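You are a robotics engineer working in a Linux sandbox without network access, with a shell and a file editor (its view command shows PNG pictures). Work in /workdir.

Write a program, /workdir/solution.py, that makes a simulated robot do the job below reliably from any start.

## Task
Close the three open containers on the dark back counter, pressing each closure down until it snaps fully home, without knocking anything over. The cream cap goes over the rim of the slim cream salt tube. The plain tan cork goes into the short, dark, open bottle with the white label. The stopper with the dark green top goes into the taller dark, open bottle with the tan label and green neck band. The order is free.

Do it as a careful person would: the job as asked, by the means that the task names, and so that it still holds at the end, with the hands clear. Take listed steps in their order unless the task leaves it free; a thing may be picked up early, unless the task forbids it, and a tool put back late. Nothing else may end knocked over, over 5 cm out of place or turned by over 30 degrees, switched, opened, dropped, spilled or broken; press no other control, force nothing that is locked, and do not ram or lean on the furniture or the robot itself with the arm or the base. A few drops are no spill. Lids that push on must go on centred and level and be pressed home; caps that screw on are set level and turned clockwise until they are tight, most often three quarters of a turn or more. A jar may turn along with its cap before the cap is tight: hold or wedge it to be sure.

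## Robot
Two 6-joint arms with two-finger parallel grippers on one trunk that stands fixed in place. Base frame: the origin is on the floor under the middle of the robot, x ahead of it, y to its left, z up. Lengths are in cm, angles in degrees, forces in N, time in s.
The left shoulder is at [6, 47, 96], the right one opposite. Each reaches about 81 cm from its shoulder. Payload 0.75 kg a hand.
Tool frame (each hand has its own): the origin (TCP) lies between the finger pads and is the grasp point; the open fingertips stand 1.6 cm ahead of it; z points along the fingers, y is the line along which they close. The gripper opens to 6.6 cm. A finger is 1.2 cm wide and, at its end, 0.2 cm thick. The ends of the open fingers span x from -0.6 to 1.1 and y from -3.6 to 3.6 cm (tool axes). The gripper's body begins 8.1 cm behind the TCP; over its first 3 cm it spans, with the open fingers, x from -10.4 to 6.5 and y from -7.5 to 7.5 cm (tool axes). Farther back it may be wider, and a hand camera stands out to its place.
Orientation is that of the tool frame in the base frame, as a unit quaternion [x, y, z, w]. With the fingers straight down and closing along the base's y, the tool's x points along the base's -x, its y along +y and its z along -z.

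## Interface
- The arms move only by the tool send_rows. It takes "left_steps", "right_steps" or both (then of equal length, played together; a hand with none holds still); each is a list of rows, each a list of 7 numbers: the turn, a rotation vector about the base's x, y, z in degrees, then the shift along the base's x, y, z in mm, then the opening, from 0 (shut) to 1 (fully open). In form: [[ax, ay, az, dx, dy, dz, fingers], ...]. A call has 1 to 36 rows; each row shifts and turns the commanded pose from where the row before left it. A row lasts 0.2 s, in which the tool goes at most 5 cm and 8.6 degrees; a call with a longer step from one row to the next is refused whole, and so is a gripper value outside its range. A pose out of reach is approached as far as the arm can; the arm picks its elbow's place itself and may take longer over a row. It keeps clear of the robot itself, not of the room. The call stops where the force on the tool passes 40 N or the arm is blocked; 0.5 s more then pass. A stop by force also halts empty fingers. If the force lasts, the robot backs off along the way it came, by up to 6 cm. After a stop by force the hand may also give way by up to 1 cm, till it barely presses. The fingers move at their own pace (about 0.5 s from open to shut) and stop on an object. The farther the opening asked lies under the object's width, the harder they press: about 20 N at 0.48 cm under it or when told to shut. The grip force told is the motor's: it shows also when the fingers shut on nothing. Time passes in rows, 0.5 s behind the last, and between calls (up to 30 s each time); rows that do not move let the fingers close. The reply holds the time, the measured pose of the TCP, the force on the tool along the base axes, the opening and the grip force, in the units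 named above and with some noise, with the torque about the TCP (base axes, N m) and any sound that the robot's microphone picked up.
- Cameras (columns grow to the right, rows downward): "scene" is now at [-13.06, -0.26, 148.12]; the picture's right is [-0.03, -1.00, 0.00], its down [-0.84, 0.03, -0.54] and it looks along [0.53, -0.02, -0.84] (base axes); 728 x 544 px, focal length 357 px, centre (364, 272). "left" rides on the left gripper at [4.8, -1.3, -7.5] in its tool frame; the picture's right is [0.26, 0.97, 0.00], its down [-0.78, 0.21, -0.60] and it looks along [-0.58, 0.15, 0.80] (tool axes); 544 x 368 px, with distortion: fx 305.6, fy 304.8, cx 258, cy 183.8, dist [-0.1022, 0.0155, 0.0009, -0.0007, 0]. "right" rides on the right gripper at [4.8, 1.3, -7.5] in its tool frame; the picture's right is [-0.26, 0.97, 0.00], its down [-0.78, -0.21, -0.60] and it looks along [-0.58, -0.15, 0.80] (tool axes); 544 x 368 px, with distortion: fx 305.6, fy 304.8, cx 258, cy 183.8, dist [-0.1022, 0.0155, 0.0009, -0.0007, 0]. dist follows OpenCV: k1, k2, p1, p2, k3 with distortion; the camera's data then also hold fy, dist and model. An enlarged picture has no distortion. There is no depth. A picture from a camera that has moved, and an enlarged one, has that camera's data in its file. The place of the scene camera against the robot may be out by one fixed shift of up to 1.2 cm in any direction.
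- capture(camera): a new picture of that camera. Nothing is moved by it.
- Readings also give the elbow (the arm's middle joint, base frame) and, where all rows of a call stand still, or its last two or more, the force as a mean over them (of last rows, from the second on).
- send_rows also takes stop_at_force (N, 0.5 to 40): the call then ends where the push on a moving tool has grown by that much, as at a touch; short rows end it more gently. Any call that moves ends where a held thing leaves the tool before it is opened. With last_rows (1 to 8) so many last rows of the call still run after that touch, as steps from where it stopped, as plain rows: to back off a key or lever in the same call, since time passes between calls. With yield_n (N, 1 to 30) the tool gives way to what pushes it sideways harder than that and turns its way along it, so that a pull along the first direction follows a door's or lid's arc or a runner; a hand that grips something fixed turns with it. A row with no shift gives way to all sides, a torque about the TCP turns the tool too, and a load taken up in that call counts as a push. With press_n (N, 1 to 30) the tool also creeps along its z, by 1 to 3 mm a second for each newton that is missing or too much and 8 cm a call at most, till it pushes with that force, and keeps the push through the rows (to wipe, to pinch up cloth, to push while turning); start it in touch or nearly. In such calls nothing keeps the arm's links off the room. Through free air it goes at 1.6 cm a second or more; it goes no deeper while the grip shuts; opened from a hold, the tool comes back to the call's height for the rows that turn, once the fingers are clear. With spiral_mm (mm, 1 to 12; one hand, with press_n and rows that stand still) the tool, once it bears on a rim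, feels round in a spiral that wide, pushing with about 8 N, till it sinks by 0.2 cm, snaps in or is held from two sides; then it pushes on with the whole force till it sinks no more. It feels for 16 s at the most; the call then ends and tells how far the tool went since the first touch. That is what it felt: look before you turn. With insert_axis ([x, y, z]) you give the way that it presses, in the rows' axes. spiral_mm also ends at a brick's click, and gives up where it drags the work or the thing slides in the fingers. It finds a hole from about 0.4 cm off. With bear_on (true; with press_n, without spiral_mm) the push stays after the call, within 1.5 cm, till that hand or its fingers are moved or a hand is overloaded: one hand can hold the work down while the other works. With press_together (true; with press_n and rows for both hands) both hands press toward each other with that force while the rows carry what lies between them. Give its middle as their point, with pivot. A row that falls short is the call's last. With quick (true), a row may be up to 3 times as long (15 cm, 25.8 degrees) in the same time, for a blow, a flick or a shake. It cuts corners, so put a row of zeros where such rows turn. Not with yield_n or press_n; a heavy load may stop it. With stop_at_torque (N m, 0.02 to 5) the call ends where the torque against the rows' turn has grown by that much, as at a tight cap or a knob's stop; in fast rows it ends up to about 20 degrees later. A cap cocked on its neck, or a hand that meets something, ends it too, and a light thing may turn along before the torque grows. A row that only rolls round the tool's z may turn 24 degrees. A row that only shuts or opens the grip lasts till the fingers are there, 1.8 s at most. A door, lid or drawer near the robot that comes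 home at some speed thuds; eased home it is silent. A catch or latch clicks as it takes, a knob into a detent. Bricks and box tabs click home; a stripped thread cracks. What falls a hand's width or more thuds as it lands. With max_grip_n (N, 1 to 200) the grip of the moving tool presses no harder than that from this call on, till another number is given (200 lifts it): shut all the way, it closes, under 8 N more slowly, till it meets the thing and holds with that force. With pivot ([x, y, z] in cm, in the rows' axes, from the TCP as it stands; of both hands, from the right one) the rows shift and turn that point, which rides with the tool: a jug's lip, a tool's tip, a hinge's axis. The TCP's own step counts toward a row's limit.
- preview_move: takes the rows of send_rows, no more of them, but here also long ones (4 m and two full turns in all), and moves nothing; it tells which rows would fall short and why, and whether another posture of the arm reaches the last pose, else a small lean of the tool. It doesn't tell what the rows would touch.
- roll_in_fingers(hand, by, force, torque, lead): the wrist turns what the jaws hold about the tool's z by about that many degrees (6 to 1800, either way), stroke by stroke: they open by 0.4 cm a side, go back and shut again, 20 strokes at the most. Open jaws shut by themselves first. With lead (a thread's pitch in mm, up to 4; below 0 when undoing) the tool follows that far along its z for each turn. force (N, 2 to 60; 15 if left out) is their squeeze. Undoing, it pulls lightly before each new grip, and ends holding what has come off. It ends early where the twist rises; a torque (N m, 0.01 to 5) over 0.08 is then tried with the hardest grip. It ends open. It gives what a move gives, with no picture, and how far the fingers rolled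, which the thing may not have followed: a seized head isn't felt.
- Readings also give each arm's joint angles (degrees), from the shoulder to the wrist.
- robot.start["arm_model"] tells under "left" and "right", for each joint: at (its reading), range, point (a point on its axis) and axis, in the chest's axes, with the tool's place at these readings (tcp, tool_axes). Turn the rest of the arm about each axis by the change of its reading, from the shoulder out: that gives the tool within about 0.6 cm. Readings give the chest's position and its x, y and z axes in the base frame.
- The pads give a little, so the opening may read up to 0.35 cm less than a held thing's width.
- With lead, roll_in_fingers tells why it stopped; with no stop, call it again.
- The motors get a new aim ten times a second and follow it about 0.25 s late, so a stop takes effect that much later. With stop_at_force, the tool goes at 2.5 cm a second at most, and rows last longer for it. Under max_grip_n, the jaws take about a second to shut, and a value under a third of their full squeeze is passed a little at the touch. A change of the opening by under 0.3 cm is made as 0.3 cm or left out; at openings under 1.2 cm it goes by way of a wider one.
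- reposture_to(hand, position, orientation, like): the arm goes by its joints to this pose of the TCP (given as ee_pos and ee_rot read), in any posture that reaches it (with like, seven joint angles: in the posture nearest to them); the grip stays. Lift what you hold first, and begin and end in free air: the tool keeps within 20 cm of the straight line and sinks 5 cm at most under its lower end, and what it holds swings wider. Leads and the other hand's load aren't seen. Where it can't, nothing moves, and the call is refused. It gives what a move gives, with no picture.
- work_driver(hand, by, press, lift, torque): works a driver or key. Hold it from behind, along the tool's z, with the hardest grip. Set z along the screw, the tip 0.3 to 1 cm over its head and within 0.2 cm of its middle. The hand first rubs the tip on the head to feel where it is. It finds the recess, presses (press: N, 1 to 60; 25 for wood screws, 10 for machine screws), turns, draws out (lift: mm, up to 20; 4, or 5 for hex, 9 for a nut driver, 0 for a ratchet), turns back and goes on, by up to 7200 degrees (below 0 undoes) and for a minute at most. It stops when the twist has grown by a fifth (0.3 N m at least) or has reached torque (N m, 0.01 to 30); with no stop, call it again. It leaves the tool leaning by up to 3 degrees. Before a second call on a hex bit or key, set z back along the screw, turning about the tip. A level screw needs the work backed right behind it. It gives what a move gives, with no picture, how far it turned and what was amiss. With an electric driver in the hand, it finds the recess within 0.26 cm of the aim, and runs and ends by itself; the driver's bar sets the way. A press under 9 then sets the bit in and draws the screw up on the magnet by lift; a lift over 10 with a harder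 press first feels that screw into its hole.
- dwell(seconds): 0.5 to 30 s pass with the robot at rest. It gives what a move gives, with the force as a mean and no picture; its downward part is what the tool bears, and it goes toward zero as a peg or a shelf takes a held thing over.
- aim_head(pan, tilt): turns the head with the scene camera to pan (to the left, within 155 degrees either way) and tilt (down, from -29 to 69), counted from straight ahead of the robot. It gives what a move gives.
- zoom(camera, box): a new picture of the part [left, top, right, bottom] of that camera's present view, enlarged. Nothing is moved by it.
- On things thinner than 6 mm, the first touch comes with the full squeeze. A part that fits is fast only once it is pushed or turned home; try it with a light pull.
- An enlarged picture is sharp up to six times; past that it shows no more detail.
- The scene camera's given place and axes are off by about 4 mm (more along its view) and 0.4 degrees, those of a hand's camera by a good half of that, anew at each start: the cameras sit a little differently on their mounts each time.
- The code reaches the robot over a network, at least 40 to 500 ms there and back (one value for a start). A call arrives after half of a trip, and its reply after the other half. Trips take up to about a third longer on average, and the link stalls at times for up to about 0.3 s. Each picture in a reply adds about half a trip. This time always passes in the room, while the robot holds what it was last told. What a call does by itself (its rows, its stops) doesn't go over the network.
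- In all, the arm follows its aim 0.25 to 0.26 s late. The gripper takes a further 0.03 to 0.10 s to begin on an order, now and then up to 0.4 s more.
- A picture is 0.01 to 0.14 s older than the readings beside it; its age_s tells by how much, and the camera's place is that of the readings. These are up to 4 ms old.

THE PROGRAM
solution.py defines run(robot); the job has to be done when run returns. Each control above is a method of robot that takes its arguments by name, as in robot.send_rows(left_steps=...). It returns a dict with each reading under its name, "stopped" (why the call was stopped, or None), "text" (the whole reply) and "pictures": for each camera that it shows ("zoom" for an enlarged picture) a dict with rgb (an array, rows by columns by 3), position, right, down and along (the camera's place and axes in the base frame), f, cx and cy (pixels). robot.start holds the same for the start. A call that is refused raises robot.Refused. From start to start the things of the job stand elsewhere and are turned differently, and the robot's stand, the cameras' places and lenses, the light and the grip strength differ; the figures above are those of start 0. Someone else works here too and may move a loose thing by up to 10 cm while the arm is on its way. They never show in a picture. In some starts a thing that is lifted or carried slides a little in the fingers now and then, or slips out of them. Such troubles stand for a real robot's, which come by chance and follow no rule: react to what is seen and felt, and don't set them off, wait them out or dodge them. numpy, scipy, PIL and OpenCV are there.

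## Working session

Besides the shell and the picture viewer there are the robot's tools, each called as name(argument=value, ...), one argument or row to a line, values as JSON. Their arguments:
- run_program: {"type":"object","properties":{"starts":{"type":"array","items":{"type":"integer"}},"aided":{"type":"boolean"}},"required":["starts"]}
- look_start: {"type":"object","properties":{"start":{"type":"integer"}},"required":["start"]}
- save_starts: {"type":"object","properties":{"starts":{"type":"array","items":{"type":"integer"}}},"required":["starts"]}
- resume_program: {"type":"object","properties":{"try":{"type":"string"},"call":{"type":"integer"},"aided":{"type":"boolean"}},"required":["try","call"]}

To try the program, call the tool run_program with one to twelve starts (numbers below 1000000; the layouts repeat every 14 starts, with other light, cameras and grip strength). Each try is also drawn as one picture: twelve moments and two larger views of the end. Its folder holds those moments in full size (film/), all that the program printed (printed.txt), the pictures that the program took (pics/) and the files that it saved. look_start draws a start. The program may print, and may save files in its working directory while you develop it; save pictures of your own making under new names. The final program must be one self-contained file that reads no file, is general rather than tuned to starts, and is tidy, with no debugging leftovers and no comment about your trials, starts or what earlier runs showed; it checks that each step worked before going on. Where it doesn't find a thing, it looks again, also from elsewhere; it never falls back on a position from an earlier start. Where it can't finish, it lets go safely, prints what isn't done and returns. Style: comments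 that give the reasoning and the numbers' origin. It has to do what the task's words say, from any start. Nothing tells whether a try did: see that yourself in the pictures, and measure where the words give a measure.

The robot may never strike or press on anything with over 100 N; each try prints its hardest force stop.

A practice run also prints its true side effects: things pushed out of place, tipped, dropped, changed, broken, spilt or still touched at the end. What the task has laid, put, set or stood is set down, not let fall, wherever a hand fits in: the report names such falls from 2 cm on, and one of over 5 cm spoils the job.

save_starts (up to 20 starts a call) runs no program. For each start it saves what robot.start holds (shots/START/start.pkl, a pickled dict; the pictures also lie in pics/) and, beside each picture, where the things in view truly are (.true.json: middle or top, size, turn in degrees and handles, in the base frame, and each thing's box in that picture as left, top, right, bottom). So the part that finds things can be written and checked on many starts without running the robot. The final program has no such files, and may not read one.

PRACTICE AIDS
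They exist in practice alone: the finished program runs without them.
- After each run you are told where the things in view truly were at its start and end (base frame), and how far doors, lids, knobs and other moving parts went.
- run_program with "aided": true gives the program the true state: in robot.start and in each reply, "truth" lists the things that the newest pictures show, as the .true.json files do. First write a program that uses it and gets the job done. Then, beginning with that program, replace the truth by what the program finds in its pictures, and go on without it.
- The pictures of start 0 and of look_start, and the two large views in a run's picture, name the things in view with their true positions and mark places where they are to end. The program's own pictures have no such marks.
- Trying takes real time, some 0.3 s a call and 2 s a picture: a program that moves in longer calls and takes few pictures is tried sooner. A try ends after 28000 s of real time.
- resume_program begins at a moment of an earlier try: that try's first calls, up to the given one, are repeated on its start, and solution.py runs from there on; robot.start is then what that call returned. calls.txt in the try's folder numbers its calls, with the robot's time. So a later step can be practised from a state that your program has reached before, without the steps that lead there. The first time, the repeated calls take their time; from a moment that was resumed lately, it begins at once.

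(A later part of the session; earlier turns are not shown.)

```bash
cd /workdir && ls . dev runs && cat dev/p1_geo.py
```

```text
.:
dev
pics
runs
shots
solution.py
start0

dev:
build.py
c1.py
c2.py
c3.py
col.py
common.py
dbg.py
dv.py
e2.py
e3.py
e4.py
e5.py
e6.py
e7.py
e8.py
f1.py
f2.py
g1.py
jl.py
lib0.py
m.png
m2.png
mont.py
p1_geo.py
p2_vis.py
p3_arm.py
p4_scene.py
p5_plan.py
p6_task.py
plot.py
q1.py
q2.py
q3.py
s1.py
st.pkl
st2.pkl
v0.py

runs:
002_start0
003_start0
004_start0
004_start14
005_start0
005_start14
006_start14
007_start0
008_start0
009_start0
010_start0
011_start0
012_start1
012_start10
012_start11
012_start12
012_start2
012_start3
012_start4
012_start5
012_start6
012_start7
012_start8
012_start9
import functools
import itertools

import cv2
import numpy as np
from scipy.spatial.transform import Rotation

UP = np.array([0.0, 0.0, 1.0])
COUNTER_Z = 74.0  # height of the counter top above the floor
MIDDLE = np.array([41.0, 0.0, COUNTER_Z])  # of the part of the counter that the arms reach


# ---------------------------------------------------------------- geometry

def unit(v):
    v = np.asarray(v, float)
    return v / np.maximum(np.linalg.norm(v, axis=-1, keepdims=True), 1e-12)


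def norm(v):
    return np.linalg.norm(v, axis=-1)


def lattice(*axes):
    return np.stack(np.meshgrid(*axes, indexing="ij"), -1).astype(float)


def turned(rotvec):
    return cv2.Rodrigues(np.asarray(rotvec, float))[0]


def about_up(degrees):
    return turned(UP * np.radians(degrees))


def turn_of(matrix):
    return Rotation.from_matrix(matrix).as_rotvec()


def swing(a, b):
    """Rotation vector of the shortest turn from direction a to direction b."""
    axis = np.cross(a, b)
    return unit(axis) * np.arctan2(norm(axis), np.dot(a, b))


class Pose:
    """A rigid placement: origin p, and axes as the columns of R."""

    def __init__(self, p, R=None):
        self.p = np.array(p, float)
        self.R = np.eye(3) if R is None else np.array(R, float)

    def __matmul__(self, other):
        return Pose(self.world(other.p), self.R @ other.R)

    @property
    def z(self):
        return self.R[:, 2]

    def world(self, x):
        return np.asarray(x) @ self.R.T + self.p

    def local(self, x):
        return (np.asarray(x) - self.p) @ self.R

    def inv(self):
        return Pose(-self.p @ self.R, self.R.T)

    def moved(self, shift, turn=(0, 0, 0)):
        """Shifted, and turned about its own origin, both in the outer frame's axes."""
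        return Pose(self.p + shift, turned(turn) @ self.R)

    def way_to(self, other):
        return other.p - self.p, turn_of(other.R @ self.R.T)

    def toward(self, other, share):
        shift, turn = self.way_to(other)
        return self.moved(share * shift, share * turn)


def box_distance(x, low, high):
    out = np.maximum(np.asarray(low) - x, x - np.asarray(high))
    return norm(np.maximum(out, 0)) + np.minimum(out.max(-1), 0)


def rod_distance(x, a, b):
    share = np.clip((x - a) @ (b - a) / np.dot(b - a, b - a), 0, 1)
    return norm(x - a - share[..., None] * (b - a))


def in_sight(points, eye, distance, margin):
    """Which points' rays to the eye miss a body, given by its distance function."""
    ray = unit(eye - points)
    end = norm(eye - points) - 2.5  # the last stretch lies in the camera's own housing
    run = np.full(len(points), 0.1)
    free = np.ones(len(points), bool)
    while True:
        live = np.flatnonzero(free & (run < end))
        if not len(live):
            return free
        d = distance(points[live] + run[live, None] * ray[live])
        free[live] = d > margin
        run[live] += np.maximum(0.7 * d, 0.15)


class Shape:
    """A solid of revolution about z, standing on z = 0.

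    The rows run from the foot up the outside and over the top. Each holds a radius, a
    height, whether that circle shows as a line even off the outline, and the paint of
    the band up to the next row.
    """

    def __init__(self, *rows):
        r, h, self.crease, self.paint = zip(*rows)
        self.r, self.h = np.array(r, float), np.array(h, float)
        self.normal = unit(np.c_[np.diff(self.h), -np.diff(self.r)])
        self.radius, self.height = self.r.max(), self.h.max()
        self.outside = slice(np.flatnonzero(self.h == 0)[-1], self.h.argmax() + 1)

    def radius_at(self, h):
        return np.interp(h, self.h[self.outside], self.r[self.outside])

    def distance(self, x):
        h = x[..., 2]
        side = np.hypot(x[..., 0], x[..., 1]) - self.radius_at(h)
        end = np.maximum(-h, h - self.height)
        return np.where((side > 0) & (end > 0), np.hypot(side, end), np.maximum(side, end))

    def ring(self, i, share, angles):
        """Points at the given angles, that share of the way along band i."""
        r = self.r[i] + share * (self.r[i + 1] - self.r[i])
        h = self.h[i] + share * (self.h[i + 1] - self.h[i])
        return np.stack(np.broadcast_arrays(r * np.cos(angles), r * np.sin(angles), h), -1)

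    def shares(self, i, step):
        length = np.hypot(self.r[i + 1] - self.r[i], self.h[i + 1] - self.h[i])
        count = max(1, int(length / step))
        return (np.arange(count) + 0.5) / count

    def edges(self, eye, step):
        """Points and tangents of the outline and the creases, as seen from the eye."""
        bearing = np.arctan2(eye[1], eye[0])
        # Band i faces the eye where a[i] * cos(angle - bearing) + b[i] is positive.
        a = self.normal[:, 0] * np.hypot(eye[0], eye[1])
        b = self.normal[:, 1] * (eye[2] - self.h[:-1]) - self.normal[:, 0] * self.r[:-1]
        points, tangents = [], []
        for i in range(len(a)):
            if abs(b[i]) < a[i]:
                for angle in bearing + np.array([1, -1]) * np.arccos(-b[i] / a[i]):
                    points.append(self.ring(i, self.shares(i, step), angle))
                    tangents.append(unit(points[-1] - self.ring(i, 0.0, angle)))
            if i > 0:
                count = 2 * max(4, int(np.pi * self.r[i] / step))
                angles = (np.arange(count) + 0.5) * 2 * np.pi / count
                below, above = (a[j] * np.cos(angles) + b[j] > 0 for j in (i - 1, i))
                angles = bearing + angles[below | above if self.crease[i] else below ^ above]
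                points.append(self.ring(i, 0.0, angles))
                tangents.append(np.c_[-np.sin(angles), np.cos(angles), 0 * angles])
        points, tangents = np.vstack(points), np.vstack(tangents)
        seen = in_sight(points, eye, self.distance, -0.01)
        return points[seen], tangents[seen]

    def patches(self, eye, step):
        """Points of the painted surface that face the eye, and their paints."""
        points, paints = [], []
        for i, (out, up) in enumerate(self.normal):
            for share in self.shares(i, step) if self.paint[i] else ():
                count = max(6, int(2 * np.pi * self.ring(i, share, 0.0)[0] / step))
                angles = np.arange(count) * 2 * np.pi / count
                ring = self.ring(i, share, angles)
                normals = np.c_[out * np.cos(angles), out * np.sin(angles), 0 * angles + up]
                points.append(ring[(normals * unit(eye - ring)).sum(1) > 0.25])
                paints += [self.paint[i]] * len(points[-1])
        points = np.vstack(points)
        seen = in_sight(points, eye, self.distance, -0.01)
        return points[seen], np.array(paints, int)[seen]


# Paints, numbered by their channel in View.features (0 and 1 hold the edges).
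PLAIN, CREAM, CORK, GREEN, GLASS = 0, 2, 3, 4, 5

# Profiles, measured by fitting outlines to enlarged pictures from several sides.
SHAPES = {
    "cap": Shape((0, 1.8, 0, PLAIN), (1.25, 1.8, 0, PLAIN), (1.25, 0, 0, PLAIN),
                 (1.46, 0, 0, CREAM), (1.46, 1.88, 0, PLAIN), (1.42, 1.95, 0, CREAM),
                 (0, 1.95, 0, PLAIN)),
    "cork": Shape((0, 0, 0, CORK), (0.91, 0, 0, CORK), (0.91, 1.62, 0, PLAIN),
                  (1.19, 1.62, 0, CORK), (1.19, 2.81, 0, PLAIN), (1.1, 2.96, 0, CORK),
                  (0, 2.96, 0, PLAIN)),
    "stopper": Shape((0, 0, 0, CORK), (0.91, 0, 0, CORK), (0.91, 1.62, 0, PLAIN),
                     (1.42, 1.62, 0, GREEN), (1.42, 2.85, 0, PLAIN), (1.27, 2.97, 0, GREEN),
                     (0, 2.97, 0, PLAIN)),
    "tube": Shape((0, 0, 0, PLAIN), (1.205, 0, 0, CREAM), (1.205, 8.78, 0, PLAIN),
                  (1.11, 8.78, 0, PLAIN), (1.11, 0.2, 0, PLAIN)),
    "short": Shape((0, 0, 0, PLAIN), (3.35, 0, 0, PLAIN), (3.39, 0.4, 0, GLASS),
                   (3.39, 11.17, 0, GLASS), (3.2, 12.17, 0, GLASS), (2.6, 12.81, 0, GLASS),
                   (1.5, 13.14, 0, GLASS), (1.255, 13.52, 0, GLASS), (1.255, 16.15, 1, PLAIN),
                   (0.93, 16.15, 1, PLAIN), (0.93, 13, 0, PLAIN)),
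    "tall": Shape((0, 0, 0, PLAIN), (2.99, 0, 0, PLAIN), (3.12, 0.4, 0, GLASS),
                  (3.12, 12.38, 0, GLASS), (2.8, 13.48, 0, GLASS), (2.1, 14.41, 0, GLASS),
                  (1.4, 15.18, 0, GLASS), (1.26, 15.68, 0, GLASS), (1.275, 18.0, 1, GREEN),
                  (1.275, 21.0, 1, PLAIN), (0.93, 21.0, 1, PLAIN), (0.93, 18, 0, PLAIN)),
}


class Thing:
    """A closure or a container; its pose is that of the middle of its foot."""

    def __init__(self, name, pose):
        self.name, self.shape, self.pose = name, SHAPES[name], pose

    def at_height(self, h):
        return self.pose.world(UP * h)

    @property
    def middle(self):
        return self.at_height(self.shape.height / 2)

    @property
    def top(self):
        return self.at_height(self.shape.height)

    @property
    def lean(self):
        return np.degrees(np.arccos(np.clip(self.pose.z[2], -1, 1)))

    def distance(self, x):
        return self.shape.distance(self.pose.local(x))

    def edges(self, eye, step):
        return self.shape.edges(self.pose.local(eye), step)


class Gripper:
    """The hand's solid in the tool frame, from its data sheet and pictures of its outline."""

    TIP = np.array([0.3, 0.0, 1.6])  # midway between the fingers' ends
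    BOXES = (((-2.7, -7.5, -11.2), (2.2, 7.5, -7.6)),     # finger rail
             ((2.0, -2.6, -9.2), (6.5, 2.6, -6.8)),       # hand camera
             ((-10.6, -2.6, -13.5), (-2.5, 2.6, -8.1)),   # bracket opposite the camera
             ((-3.3, -3.3, -23.0), (3.3, 3.3, -11.0)))    # wrist

    def __init__(self, pose, gap):
        self.pose, self.gap = pose, gap

    @staticmethod
    def section(back):
        """A finger's x from, x to, y from and y to (y from its end's inner edge) that far
        back from its end. It tapers, and toes in so that only the end touches."""
        return (np.maximum(-0.2 - 0.36 * back, -2.7), 0.8 + 0.2 * back,
                0.1 * back, np.minimum(0.15 + 0.433 * back, 2.8))

    def distance(self, x):
        x = self.pose.local(x)
        f = np.stack([x[..., 0], abs(x[..., 1]) - self.gap / 2, x[..., 2]], -1)
        back = self.TIP[2] - f[..., 2]
        x0, x1, y0, y1 = self.section(np.clip(back, 0, 7))
        taper = 0.92 * np.max([x0 - f[..., 0], f[..., 0] - x1, y0 - f[..., 1],
                               f[..., 1] - y1, -back, back - 7], 0)
        root = box_distance(f, (-2.7, 0.55, -8.1), (2.8, 2.8, -3.9))
        return np.min([taper, root] + [box_distance(x, *box) for box in self.BOXES], 0)

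    def edges(self, eye, step):
        """The three edges of each finger's last 3 cm that outline it for its own camera."""
        lines = []
        back = np.arange(0.1, 3, step)
        x0, x1, y0, y1 = self.section(back)
        across = np.arange(-0.1, 0.75, step / 2)
        for side in (1, -1):
            lines += [np.c_[x0, side * (self.gap / 2 + y0), self.TIP[2] - back],
                      np.c_[x1, side * (self.gap / 2 + y1), self.TIP[2] - back],
                      np.c_[across, 0 * across + side * self.gap / 2, 0 * across + self.TIP[2]]]
        return np.vstack(lines), np.vstack([unit(np.gradient(e, axis=0)) for e in lines])
```

```bash
cd /workdir && cat dev/p2_vis.py
```

```text
# ------------------------------------------------------------------ vision

def ramp(x, zero, one):
    return np.clip((x - zero) / (one - zero), 0, 1)


def sample(image, uv, border=cv2.BORDER_CONSTANT):
    uv = uv.astype(np.float32)
    return cv2.remap(image, uv[..., 0], uv[..., 1], cv2.INTER_LINEAR, borderMode=border)


def opponent(rgb):
    """Brightness, red against green, and green against blue."""
    return np.dstack([rgb.mean(2), rgb[..., 0] - rgb[..., 1], rgb[..., 1] - rgb[..., 2]])


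def slack(shift, turn):
    """How far a pose may be off, as standard deviations in cm and degrees."""
    return np.r_[np.ones(3) * shift, np.radians(np.ones(3) * turn)] + 1e-6


class View:
    """An enlarged, hence undistorted, picture from a camera that rides on a rig (the head
    or a hand). Correcting the rig's pose corrects the picture's."""

    def __init__(self, picture, rig, mount):
        self.rgb = picture["rgb"].astype(np.float32) + 8  # the offset tames grain in the dark
        self.f, self.centre = picture["f"], np.array([picture["cx"], picture["cy"]])
        self.size = np.array(self.rgb.shape[1::-1])
        self.rig, self.mount = rig, mount
        self.tone = self.toned(self.rgb)
        self.features = functools.cache(self.make_features)

    @staticmethod
    def toned(rgb):
        """Smoothed colour in which hue counts extra, for brown glass on a brown counter."""
        return cv2.GaussianBlur(opponent(rgb) * np.float32([1, 1.5, 1.5]), (0, 0), 1.0)

    @property
    def pose(self):
        return self.rig.pose @ self.mount

    def project(self, x):
        x = self.pose.local(x)
        return self.centre + self.f * x[..., :2] / np.maximum(x[..., 2:], 0.1)

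    def shows(self, uv):
        return ((uv > 3) & (uv < self.size - 4)).all(-1)

    def pixel(self, x):
        """The size of a pixel at that point, in cm."""
        return max(self.pose.local(x)[2], 3.0) / self.f

    def normals(self, points, tangents):
        along = unit(self.project(points + 0.01 * tangents) - self.project(points))
        return along[..., ::-1] * [-1, 1]

    def make_features(self, scale):
        """The picture shrunk by scale, as six channels: edge direction (as cosine and sine
        of twice its angle, fading where the edge is faint) and likeness to each paint."""
        rgb = cv2.resize(self.rgb, None, fx=scale, fy=scale, interpolation=cv2.INTER_AREA)
        gy, gx = np.gradient(self.toned(np.sqrt(rgb)), axis=(0, 1))  # the root evens out grain
        xx, yy, xy = (gx * gx).sum(2), (gy * gy).sum(2), (gx * gy).sum(2)
        # Dividing by the strength round about leaves an edge's crest above its flanks;
        # 0.05 is the gradient of the counter's mottle.
        total = 0.5 * (xx + yy + cv2.dilate(xx + yy, np.ones((3, 3)))) + 0.05 ** 2
        # Log colour against the counter's takes out the light and the camera's cast.
        # Typical values: cream (1.2, -0.08, 0.09), cork (0.8, 0.16, 0.38),
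        # green (-0.1, -0.22, 0.08), brown glass (0.3, 0, 0.09).
        colour = opponent(np.log(cv2.GaussianBlur(rgb, (0, 0), 0.8))) - self.rig.counter_colour
        light, red, yellow = colour.transpose(2, 0, 1)
        cream = ramp(light, 0.3, 0.7) * ramp(red, 0.12, 0.05) * ramp(yellow, 0.3, 0.22)
        cork = ramp(yellow, 0.14, 0.26) * ramp(red, 0.0, 0.08) * ramp(red, 0.5, 0.35)
        green = ramp(red, -0.12, -0.2) * ramp(yellow, -0.05, 0.0) * ramp(light, 0.7, 0.4)
        glass = ramp(yellow, 0.015, 0.05) * ramp(red, -0.15, -0.08) * ramp(light, -0.2, 0.1)
        return np.dstack([(xx - yy) / total, 2 * xy / total,
                          cream, cork, green, glass]).astype(np.float32)

    def snap(self, uv, normals, reach):
        """For each point, the offset along its normal to the best edge within reach (both
        in pixels), and a weight that is 0 where there is none."""
        steps = np.arange(-reach - 1, reach + 1.1, 0.5)
        lines = uv[:, None] + steps[:, None] * normals[:, None]
        beside = (normals[:, ::-1] * [-2, 2])[:, None]
        profile = np.mean([sample(self.tone, lines + k * beside, cv2.BORDER_REPLICATE)
                           for k in (-1, 0, 1)], 0)
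        slope = norm(profile[:, 2:] - profile[:, :-2])
        before, here, after, steps = slope[:, :-2], slope[:, 1:-1], slope[:, 2:], steps[2:-2]
        merit = (here >= before) * (here > after) * np.sqrt(here)
        best = (merit * np.exp(-0.5 * (steps / reach) ** 2)).argmax(1)
        a, b, c, found = (m[np.arange(len(uv)), best] for m in (before, here, after, merit > 0))
        offset = steps[best] + 0.25 * (a - c) / np.minimum(a - 2 * b + c, -1e-6)
        weight = found * ramp(b, 0.8, 2.5) * self.shows(uv)  # grain alone gives slopes under 1
        return np.where(weight > 0, offset, 0), weight


class Sight:
    """What one view should show of one body, with the parts hidden by others left out."""

    def __init__(self, view, body, blockers=(), above=-np.inf):
        self.view, self.body = view, body
        self.blockers = [b for b in blockers if b is not body]
        self.above = above
        self.pixel = view.pixel(body.top if isinstance(body, Thing) else body.pose.p)
        self.step = max(0.1, 3 * self.pixel)
        points, tangents = body.edges(view.pose.p, self.step)
        keep = self.visible(points)
        self.share = keep.sum() / max(1, (points[:, 2] > above).sum())
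        self.points, self.tangents = points[keep], tangents[keep]

    def visible(self, points):
        world = self.body.pose.world(points)
        keep = self.view.shows(self.view.project(world)) & (points[:, 2] > self.above)
        for other in self.blockers:
            keep[keep] = in_sight(world[keep], self.view.pose.p, other.distance, 0.06)
        return keep

    def scale(self, grain):
        """The factor, in coarse steps, that shrinks the view to about grain cm a pixel."""
        return min(1.0, 2 ** (round(3 * np.log2(self.pixel / grain)) / 3))

    def outline(self):
        """World points, pixels and picture normals of the edges at the present poses."""
        world = self.body.pose.world(self.points)
        normals = self.view.normals(world, self.tangents @ self.body.pose.R.T)
        return world, self.view.project(world), normals

    def template(self):
        """World points, each with the weights that turn View.features into a score: the
        first two channels sum to the edges' match and the others to the paints'."""
        world, _, normals = self.outline()
        nx, ny = normals.T
        edge = np.zeros((len(world), 6))
        edge[:, 0], edge[:, 1] = nx * nx - ny * ny, 2 * nx * ny
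        shape, pose = self.body.shape, self.body.pose
        points, paints = shape.patches(pose.local(self.view.pose.p), 0.25 * shape.radius)
        keep = self.visible(points)
        weights = np.vstack([edge / max(1, len(edge)),
                             np.eye(6)[paints[keep]] / max(1, keep.sum())])
        return np.vstack([world, pose.world(points[keep])]), weights

    def support(self):
        """The share of the outline that lies on an edge of the picture."""
        if not len(self.points):
            return 0.0
        near = max(1.0, 0.03 / self.pixel)  # the profiles are true to about 0.3 mm
        offset, weight = self.view.snap(*self.outline()[1:], 3 * near)
        return np.mean((abs(offset) < near) & (weight > 0.3))


def likeness(sums):
    """One score from 0 to 1 out of a template's channel sums: edges and paint must agree."""
    return np.maximum(sums[..., :2].sum(-1), 0) * (0.15 + 0.85 * sums[..., 2:].sum(-1))


class Adjustment:
    """Gauss-Newton on the poses of the loose bodies, each held to its first pose by its slack."""

    def __init__(self, loose):
        self.bodies = list(loose)
        self.prior = np.diag(np.concatenate(list(loose.values())) ** -2.0)
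        self.total = np.zeros(len(self.prior))

    def step(self, demands):
        """Each demand asks that world points of a sight move by offsets along picture normals."""
        left, right = self.prior.copy(), -self.prior @ self.total
        for sight, world, normals, offsets, weights in demands:
            camera = sight.view.pose
            x = camera.local(world)
            pull = np.c_[normals, -(normals * x[:, :2]).sum(1) / x[:, 2]]
            pull = (pull * sight.view.f / x[:, 2:]) @ camera.R.T
            jacobian = np.hstack([
                (int(body is sight.body) - int(body is sight.view.rig))
                * np.c_[pull, np.cross(world - body.pose.p, pull)] for body in self.bodies])
            left += jacobian.T @ (jacobian * weights[:, None])
            right += jacobian.T @ (weights * offsets)
        change = np.linalg.solve(left, right)
        self.total += change
        for body, twist in zip(self.bodies, change.reshape(-1, 6)):
            body.pose = body.pose.moved(twist[:3], twist[3:])


def refine(sights, loose, reach=0.25):
    """Draw the outlines onto the pictures' edges, from up to reach (cm) away."""
    sights = [s for s in sights if len(s.points)]
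    adjustment = Adjustment(loose)
    for cm in np.geomspace(reach, 0.05, 8):
        demands = []
        for sight in sights:
            pixels = max(2.0, cm / sight.pixel)
            world, uv, normals = sight.outline()
            offsets, weights = sight.view.snap(uv, normals, pixels)
            # Far edges are likely another thing's. Neighbours err alike, so a point
            # counts as no better than 1 pixel or 0.4 mm.
            weights /= (1 + (2.5 * offsets / pixels) ** 2) ** 2 * max(1, 0.04 / sight.pixel) ** 2
            demands.append((sight, world, normals, offsets, weights))
        adjustment.step(demands)


class Match:
    """The best place for the joint template of one view's sights, when it is slid over the
    picture by up to reach (cm) at grain cm a pixel, rolled (degrees) and resized."""

    def __init__(self, sights, reach, grain, rolls=(0,), sizes=(1,)):
        self.sights = [s for s in sights if len(s.points) >= 8]
        self.score, self.goals = 0.0, []
        if not self.sights:
            return
        typical = sorted(self.sights, key=lambda s: s.pixel)[len(self.sights) // 2]
        self.scale = scale = typical.scale(grain)
        span = int(reach / typical.pixel * scale) + 1
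        world, weights = map(np.vstack, zip(*[s.template() for s in self.sights]))
        uv, weights = typical.view.project(world), np.float32(weights / len(self.sights))
        features = typical.view.features(scale)
        last = np.array(features.shape[1::-1]) - 1
        features = np.pad(features, ((span, span), (span, span), (0, 0)))
        middle, width = uv.mean(0), 2 * span + 1
        shifts = lattice(*[np.arange(-span, span + 1)] * 2)[..., ::-1]
        nearness = 1 - 0.15 * (norm(shifts) / span) ** 2  # a tie goes to the nearer match
        for roll, size in itertools.product(rolls, sizes):
            warp = size * about_up(roll)[:2, :2]
            spots = np.rint(((uv - middle) @ warp + middle + 0.5) * scale - 0.5).astype(int)
            sums = np.zeros((width, width, 6), np.float32)
            for (u, v), weight in zip(np.clip(spots, 0, last), weights):
                sums += features[v:v + width, u:u + width] * weight
            score = likeness(sums) * nearness
            if score.max() > self.score:
                self.score = score.max()
                shift = middle + shifts.reshape(-1, 2)[score.argmax()] / scale
                self.goals = [(s.outline()[1] - middle) @ warp + shift for s in self.sights]

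    def demands(self):
        for sight, goal in zip(self.sights, self.goals):
            world, now, _ = sight.outline()
            weight = np.full(len(world), 4 * self.scale ** 2 / len(world))  # half a grain
            for axis in np.eye(2):
                yield sight, world, np.tile(axis, (len(world), 1)), (goal - now) @ axis, weight


def follow(matches, loose):
    """Move the loose bodies so that they show where the matches found them."""
    adjustment = Adjustment(loose)
    for _ in range(3):
        adjustment.step([demand for match in matches for demand in match.demands()])


def scan(sight, reach, grain):
    """Slide the thing over the counter by up to reach (cm) each way, in true perspective.
    Yields the score and the shift of the three best places."""
    steps = np.arange(-reach, reach, grain)
    shifts = lattice(steps, steps, [0]).reshape(-1, 3)
    world, weights = sight.template()
    scale = sight.scale(grain)
    uv = (sight.view.project(world[:, None] + shifts) + 0.5) * scale - 0.5
    score = likeness(np.einsum("psc,pc->sc", sample(sight.view.features(scale), uv), weights))
    for _ in range(3):
        best = shifts[score.argmax()]
        yield score.max(), best
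        score[norm(shifts - best) < 2] = 0
```

```bash
cd /workdir && cat dev/p3_arm.py
```

```text
# ------------------------------------------------------------------- robot

class Setback(Exception):
    """A step did not work, so the job has to be looked at afresh."""


def camera_pose(picture):
    axes = np.c_[picture["right"], picture["down"], picture["along"]]
    return Pose(picture["position"], Rotation.from_matrix(axes).as_matrix())


def tool_axes(yaw, tilt):
    """Fingers that close level and lean by tilt from straight down toward the bearing yaw."""
    return about_up(yaw) @ turned([0, -np.radians(tilt), 0]) @ np.diag([-1.0, 1.0, -1.0])


class Camera:
    """What the head and the hands share: a camera at self.mount on a rig at self.pose."""

    def __init__(self, robot, name):
        self.robot, self.name = robot, name
        self.lens = robot.start["pictures"][name]
        self.counter_colour = None

    def look(self, point, radius):
        """An enlarged view that holds a ball of that radius (cm) about the point."""
        x = (self.pose @ self.mount).local(point)
        flat = x[:2] / max(x[2], 1.0)
        k1, k2 = self.lens.get("dist", (0, 0))[:2]
        r2 = min(flat @ flat, 1.5)
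        size = np.array(self.lens["rgb"].shape[1::-1], float)
        centre = flat * (1 + k1 * r2 + k2 * r2 * r2) * self.lens["f"]
        centre += self.lens["cx"], self.lens["cy"]
        share = 2 * radius * self.lens["f"] / max(x[2], 1.0) / size[1]
        half = size / 2 * np.clip(share, 1 / 6, 1)  # no more detail past six times
        centre = np.clip(centre, half, size - half)
        reply = self.robot.zoom(camera=self.name, box=np.r_[centre - half, centre + half].tolist())
        return View(reply["pictures"]["zoom"], self, self.mount)

    def overview(self):
        """A view of the whole work area. Most of its middle is bare, so the median colour
        there is the counter's."""
        view = self.look(MIDDLE + 4 * UP, 38)
        uv = view.project(MIDDLE + lattice(range(-8, 8), range(-15, 15), [0])[:, :, 0])
        self.counter_colour = np.median(
            sample(opponent(np.log(view.rgb)), uv, cv2.BORDER_REPLICATE), (0, 1))
        return view


class Head(Camera):
    def __init__(self, robot):
        super().__init__(robot, "scene")
        self.mount = Pose([0, 0, 0])
        robot.aim_head(pan=0, tilt=50)  # at the middle of the work area
        self.pose = camera_pose(robot.capture(camera=self.name)["pictures"][self.name])


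class Posture:
    """The elbow-up, wrist-down posture of an arm for a tool pose, in closed form."""

    UPPER, FORE, HAND = 30.59, 30.0, 19.97  # link lengths, from the joints in arm_model

    def __init__(self, shoulder, tool):
        wrist = tool.p - self.HAND * tool.z
        span = wrist - shoulder
        reach = norm(span)
        side = unit(np.cross(UP, span))
        cosine = (self.UPPER ** 2 + reach ** 2 - self.FORE ** 2) / (2 * self.UPPER * reach)
        upper = turned(-side * np.arccos(np.clip(cosine, -1, 1))) @ unit(span)
        elbow = shoulder + self.UPPER * upper
        fore = unit(wrist - elbow)
        hinge = unit(np.cross(fore, tool.z))
        self.tool, self.reach = tool, reach
        # The joints: waist, shoulder, elbow, forearm roll, wrist pitch, wrist spin.
        self.axes = np.array([UP, side, side, fore, hinge, tool.z])
        self.points = np.array([shoulder, shoulder, elbow, wrist, wrist, wrist])

    def levers(self, point):
        """How a point that rides with the hand moves for a radian of each joint."""
        return np.cross(self.axes, point - self.points)

    def strain(self):
        """0 when at ease, 1 just short of a stretched arm, a straight wrist or a joint's stop."""
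        _, _, side, fore, hinge, z = self.axes
        cosines = np.clip([side @ hinge, fore @ z, hinge @ self.tool.R[:, 1]], -1, 1)
        roll, pitch, spin = np.degrees(np.arccos(cosines))
        return max(ramp(self.reach, 52, 59), ramp(roll, 30, 140), ramp(spin, 110, 165),
                   ramp(pitch, 35, 14), ramp(pitch, 105, 122))

    def distance(self, x):
        """From the two long links, taken as rods 9 cm thick."""
        shoulder, elbow, wrist = self.points[1:4]
        return np.minimum(rod_distance(x, shoulder, elbow), rod_distance(x, elbow, wrist)) - 4.5


class Arm(Gripper, Camera):
    """One arm. Its motors read the tool at self.read; the cameras put it at self.pose."""

    OPEN = 6.6
    STILL = (np.zeros(3), np.zeros(3))
    SHOULDER = np.eye(6)[1]
    # How far each joint gives under load (radians per N cm), from its lag against its torque.
    GIVE = np.radians([0, 1 / 320, 1 / 600, 1 / 600, 1 / 600, 0])

    def __init__(self, robot, name):
        Camera.__init__(self, robot, name)
        self.side = 1 if name == "left" else -1
        self.shoulder = np.add(robot.start["arm_model"][name]["point"][1],
                               robot.start["chest position"])
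        self.shift_error, self.wrist_error = np.zeros(3), np.zeros(3)
        self.opening = 1.0
        self.held = self.grip = None  # the thing in the fingers and its pose in the tool frame
        self.take(robot.start)
        self.command = self.read
        self.mount = self.read.inv() @ camera_pose(self.lens)

    def take(self, reply):
        """Take in a reply's readings."""
        self.read = Pose(reply[self.name + "_ee_pos"],
                         Rotation.from_quat(reply[self.name + "_ee_rot"]).as_matrix())
        self.gap = reply[self.name + "_finger_gap"]
        self.force = np.array(reply[self.name + "_wrist_force"])
        self.posture = Posture(self.shoulder, self.read)
        self.pose = self.read.moved(self.shift_error, self.wrist_error @ self.posture.axes[3:])
        self.carry()

    def carry(self):
        if self.held:
            self.held.pose = self.pose @ self.grip

    def learn(self):
        """Keep what a fit found. The turn is put down to the three wrist joints, so that it
        carries over to other postures."""
        self.shift_error, turn = self.read.way_to(self.pose)
        self.wrist_error = np.linalg.solve(self.posture.axes[3:].T, turn)
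        if self.held:
            self.grip = self.pose.inv() @ self.held.pose

    def reading_for(self, pose):
        """What is read when the tool truly has this pose."""
        read = pose
        for _ in range(2):
            axes = Posture(self.shoulder, read).axes[3:]
            read = pose.moved(-self.shift_error, -self.wrist_error @ axes)
        return read

    def distance(self, x):
        return np.minimum(super().distance(x), self.posture.distance(x))

    def send(self, steps):
        """Play (shift in cm, turn in radians) steps, one a row. Tells whether a snap was heard."""
        rows = [np.r_[np.degrees(turn), 10 * shift, self.opening].tolist() for shift, turn in steps]
        reply = self.robot.send_rows(**{self.name + "_steps": rows})
        self.take(reply)
        for step in steps:
            self.command = self.command.moved(*step)
        trouble = reply["stopped"]
        if "short by" in reply["text"] or norm(self.command.p - self.read.p) > 7:
            trouble = trouble or "the arm fell short"
        if trouble:
            self.command = self.read
        if self.held and self.gap < 1.2:  # no closure is that thin anywhere
            trouble, self.held = f"the {self.held.name} slipped out of the fingers", None
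        if trouble:
            raise Setback(trouble)
        return "snap" in reply["text"]

    def set_gap(self, gap):
        self.opening = gap / self.OPEN
        self.send([self.STILL] * 2)

    def go(self, pose, speed=2.0):
        """Straight to a true pose, at up to speed cm and 6 degrees a row."""
        shift, turn = self.command.way_to(self.reading_for(pose))
        count = int(max(norm(shift) / speed, np.degrees(norm(turn)) / 6)) + 1
        steps = [(shift / count, turn / count)] * count + [self.STILL]
        for first in range(0, len(steps), 36):
            self.send(steps[first:first + 36])

    def turn_joints(self, change):
        posture = Posture(self.shoulder, self.command)
        step = change @ posture.levers(self.command.p) / 2, change @ posture.axes / 2
        return self.send([step, step, self.STILL])

    def above(self, pose):
        """The pose from which the shoulder alone brings the tool 2.5 cm down into this one."""
        posture = Posture(self.shoulder, pose)
        lever = posture.levers(pose.p)[1]
        return pose.moved(2.5 * lever / lever[2], 2.5 * posture.axes[1] / lever[2])

    def steering(self, spot, goal):
        """How far a spot of the hand would miss the goal on its arc about the shoulder, and
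        the turns that mend it. They go to the waist and the wrist, whose dead bands of about
        0.3 degrees are the smallest."""
        levers = self.posture.levers(spot)
        landing = np.eye(3)[:, :2] - np.outer(UP, levers[1, :2] / levers[1, 2])
        miss = (goal - spot) @ landing
        use = np.array([1, 0, 0, 0.5, 1, 0])
        turns = use * (miss @ np.linalg.pinv(use[:, None] * levers @ landing))
        return norm(miss), turns / max(1, norm(turns) / np.radians(2))

    def lower(self, point, goal, near, end=0.0):
        """Bring a point of the tool frame down through the goal, passing it within near (cm),
        till it is end cm above it. Tells whether it got there without being held up.

        Straight moves wobble by a millimetre, as each joint sticks and slips. So only the
        shoulder lowers the hand, while friction keeps the other joints as they were aimed.
        """
        idle = waits = 0
        for _ in range(70):
            spot = self.pose.world(point)
            height = spot[2] - goal[2]
            if height < end + 0.08:
                return True
            miss, turns = self.steering(spot, goal)
            drop = np.clip(0.4 * (height - max(end, 0)), 0.2, 0.5)
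            if miss < 0.6 * near or height < 0.06:  # steering in touch would drag things along
                turns = np.zeros(6)
            elif miss > near and height < 0.4 + 2 * miss and waits < 25:
                drop, waits = 0.0, waits + 1
            self.turn_joints(0.9 * turns - self.SHOULDER * drop / self.posture.levers(spot)[1, 2])
            idle = max(0, idle + drop - (spot[2] - self.pose.world(point)[2])) * (height < 0.3)
            dbg(2, 'lower h%.2f miss%.2f idle%.2f' % (height, miss, idle), self.pose.world(point) - goal, self.force)  #D
            if idle > 0.55 or self.force[2] > 20:  # about 4 N of push, or plainly more than friction
                return False
        return False

    def press(self, point, travel):
        """Push a point of the tool frame straight down, 3 N harder at each step, until a
        snap is heard, it has gone travel cm or the force nears the arm's limit. Then ease
        off. Tells whether it snapped."""
        start = self.pose.world(point)
        lead = self.read.way_to(self.command)
        snapped = False
        for _ in range(22):
            spot = self.pose.world(point)
            if snapped or start[2] - spot[2] > travel or norm(self.force) > 35:
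                break
            # A container tilts along with the least sideways drift, so that is steered out.
            drift, turns = self.steering(spot, np.r_[start[:2], spot[2]])
            push = -3 * self.posture.levers(spot)[:, 2] * self.GIVE
            snapped = self.turn_joints(push + turns * (drift > 0.05))
            dbg(2, 'press', self.pose.world(point) - start, self.force, self.gap, snapped)  #D
        drift = (self.pose.world(point) - start) * [1, 1, 0]
        shift, turn = self.command.way_to(self.read.moved(*lead).moved(-drift))
        self.send([(shift / 4, turn / 4)] * 4)
        dbg(2, 'eased', self.pose.world(point) - start, self.force)  #D
        return snapped
```

```bash
cd /workdir && cat dev/p4_scene.py dev/p5_plan.py dev/p6_task.py dev/dbg.py dev/build.py dev/dv.py
```

```text
# --------------------------------------------------------------- the scene

FOUND = 0.25  # least Match score of a thing that is there; a clear view gives 0.4 to 0.8
SLIDING = slack([1, 1, 0], 0)  # how a thing that stands on the counter can be off


def standing(name):
    return [Pose(UP * COUNTER_Z)]


def fallen(name):
    """The poses of a closure over the origin on its head or, every 30 degrees, on its side."""
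    shape = SHAPES[name]
    poses = [Pose(UP * (COUNTER_Z + shape.height), turned([np.pi, 0, 0]))]
    for yaw in range(0, 360, 30):
        axes = about_up(yaw) @ turned([0, np.pi / 2, 0])
        poses.append(Pose(UP * (COUNTER_Z + shape.radius) - axes[:, 2] * shape.height / 2, axes))
    return poses


class Scene:
    """Where the things are. The head camera sets the frame; the hands are fitted into it."""

    def __init__(self, robot):
        self.head = Head(robot)
        self.arms = [Arm(robot, "left"), Arm(robot, "right")]
        self.things = {}

    def sight(self, view, thing):
        others = [t for t in self.things.values() if t.name != thing.name]
        return Sight(view, thing, others + self.arms)

    def candidates(self, view, name, poses):
        """The likeliest places on the counter for a thing in one of these poses, best first."""
        grain = max(0.22, 0.12 * SHAPES[name].radius)
        found = []
        for tile in lattice((27, 41, 55), range(-35, 36, 14), [0]).reshape(-1, 3):
            for pose in poses:
                sight = Sight(view, Thing(name, pose.moved(tile)))
                if sight.share > 0.5:
                    found += [(score, Thing(name, pose.moved(tile + shift)))
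                              for score, shift in scan(sight, 7.2, grain)]
        ranked = []
        for _, thing in sorted(found, key=lambda f: -f[0])[:12]:
            sight = self.sight(view, thing)
            if sight.share > 0.3 and all(b.distance(thing.middle) > 0.8 for b in sight.blockers):
                ranked.append((Match([sight], grain, grain).score * sight.share ** 0.3, thing))
        ranked.sort(key=lambda f: -f[0])
        dbg(1, 'cands', name, view.rig.name, [('%.2f' % s, t.middle[:2].round(1).tolist()) for s, t in ranked[:3]])  #D
        return [thing for _, thing in ranked]

def run(robot):
    S=Scene(robot)
    for A in S.arms: A.go(Pose([22,28*A.side,106],tool_axes(-50*A.side,10)))
    v=S.head.overview()
    for A in S.arms: A.overview()
    for n in ('tall','short','tube','cork','stopper','cap'):
        t0=time.time();c=S.candidates(v,n,standing(n));S.things[n]=c[0]
        S.head.look(c[0].middle,c[0].shape.height*.55+1.5)
        if len(c)>1: S.head.look(c[1].middle,c[0].shape.height*.55+1.5)
import pickle,time
LOG=open('dbg.txt','w');ROBOT=None
def dbg(level,*a):
    print(' '*level+'[%d]'%(ROBOT.n if ROBOT else 0),*a,file=LOG,flush=True)

np.set_printoptions(precision=2,suppress=True,linewidth=200)
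class Rec:
    def __init__(s,robot):
        s._r=robot;s.start=robot.start;s.Refused=robot.Refused;s.log=[];s.T=tru(robot.start);s.n=0
    def __getattr__(s,n):
        if n.startswith('__'): raise AttributeError(n)
        def f(**kw):
            s.n+=1
            r=getattr(s._r,n)(**kw);s.log.append((n,kw,r));s.T.update(tru(r))
            ex=[l for l in r['text'].split('\n') if not l.startswith(('t:','left_','right_','chest','head pan','left joints','right joints'))]
            if ex and n not in('zoom','capture'): dbg(0,'#',n,ex)
            return r
        return f
    def save(s): pickle.dump((s.start,s.log),open('log.pkl','wb'))
def tkey(o):
    n=o['name']
    if n=='salt tube': return 'tube'
    if n=='salt tube cap': return 'cap'
    if n=='gin bottle' and 'size' in o:
        h=max(o['size'])
        return 'short' if h<18 else ('tall' if h<22 else None)
    if n=='gin bottle stopper': return 'cork' if min(o['size'])<2.6 else 'stopper'
def tru(r): return {tkey(o):o for o in r.get('truth',[]) if tkey(o)}
def draw(view,sights,scale=1):
    im=(255*((view.rgb[:,:,::-1]-8)/255.)**.7).astype(np.uint8)
    im=cv2.resize(im,None,fx=scale,fy=scale,interpolation=cv2.INTER_CUBIC)
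    for s in sights:
        if s.view is view and len(s.points):
            for u,v in (s.outline()[1]+.5)*scale-.5: cv2.circle(im,(int(u*16),int(v*16)),10,(0,255,0),-1,cv2.LINE_AA,4)
    return im
def run(robot):
    global ROBOT
    ROBOT=robot=Rec(robot)
    try: run2(robot)
    finally: robot.save()
import sys
final=len(sys.argv)>1
parts=[open(f'/workdir/dev/{f}.py').read().strip('\n') for f in ('p1_geo','p2_vis','p3_arm','p4_scene','p5_plan','p6_task')]
src='\n\n\n'.join(parts)+'\n'
if final: src=''.join(l for l in src.splitlines(True) if not l.rstrip().endswith('#D'))
else: src+='\nrun2=run\n'+open('/workdir/dev/dbg.py').read()
open('/workdir/solution.py','w').write(src);compile(src,'s','exec');print(len(src.splitlines()),'lines')
import sys,pickle,time
sys.path.insert(0,'/workdir/dev')
import os
for _f in ('p1_geo','p2_vis','p3_arm','p4_scene','p5_plan','p6_task'):
    if os.path.exists(f'/workdir/dev/{_f}.py'): exec(compile(open(f'/workdir/dev/{_f}.py').read(),f'/workdir/dev/{_f}.py','exec'))
from common import truth
np.set_printoptions(precision=2,suppress=True,linewidth=200)
class Rig:
    def __init__(s,pose): s.pose=pose;s.read=pose;s.counter_colour=np.array([4.16,.17,.08])
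def campose(p): return Pose(p['position'],Rotation.from_matrix(np.c_[p['right'],p['down'],p['along']]).as_matrix())
def undist(pic):
    if 'dist' not in pic: return pic
    K=np.array([[pic['f'],0,pic['cx']],[0,pic['fy'],pic['cy']],[0,0,1]]);K2=K.copy();K2[1,1]=K[0,0]
    return dict(pic,rgb=cv2.undistort(pic['rgb'],K,np.array(pic['dist']),None,K2))
def draw(view,sights,scale=1):
    im=(255*((view.rgb[:,:,::-1]-8)/255.)**.7).astype(np.uint8)
    im=cv2.resize(im,None,fx=scale,fy=scale,interpolation=cv2.INTER_CUBIC)
    for s in sights:
        if s.view is view and len(s.points):
            for u,v in (s.outline()[1]+.5)*scale-.5: cv2.circle(im,(int(u*16),int(v*16)),10,(0,255,0),-1,cv2.LINE_AA,4)
    return im
def grid(ims,cols,out='/workdir/dev/m.png',w=None):
    if w: ims=[cv2.resize(m,None,fx=w/m.shape[1],fy=w/m.shape[1],interpolation=cv2.INTER_AREA) for m in ims]
    H=max(m.shape[0] for m in ims);W=max(m.shape[1] for m in ims);M=np.zeros((H*-(-len(ims)//cols),W*cols,3),np.uint8)
    for i,m in enumerate(ims): M[i//cols*H:i//cols*H+m.shape[0],i%cols*W:i%cols*W+m.shape[1]]=m
    cv2.imwrite(out,M)
```

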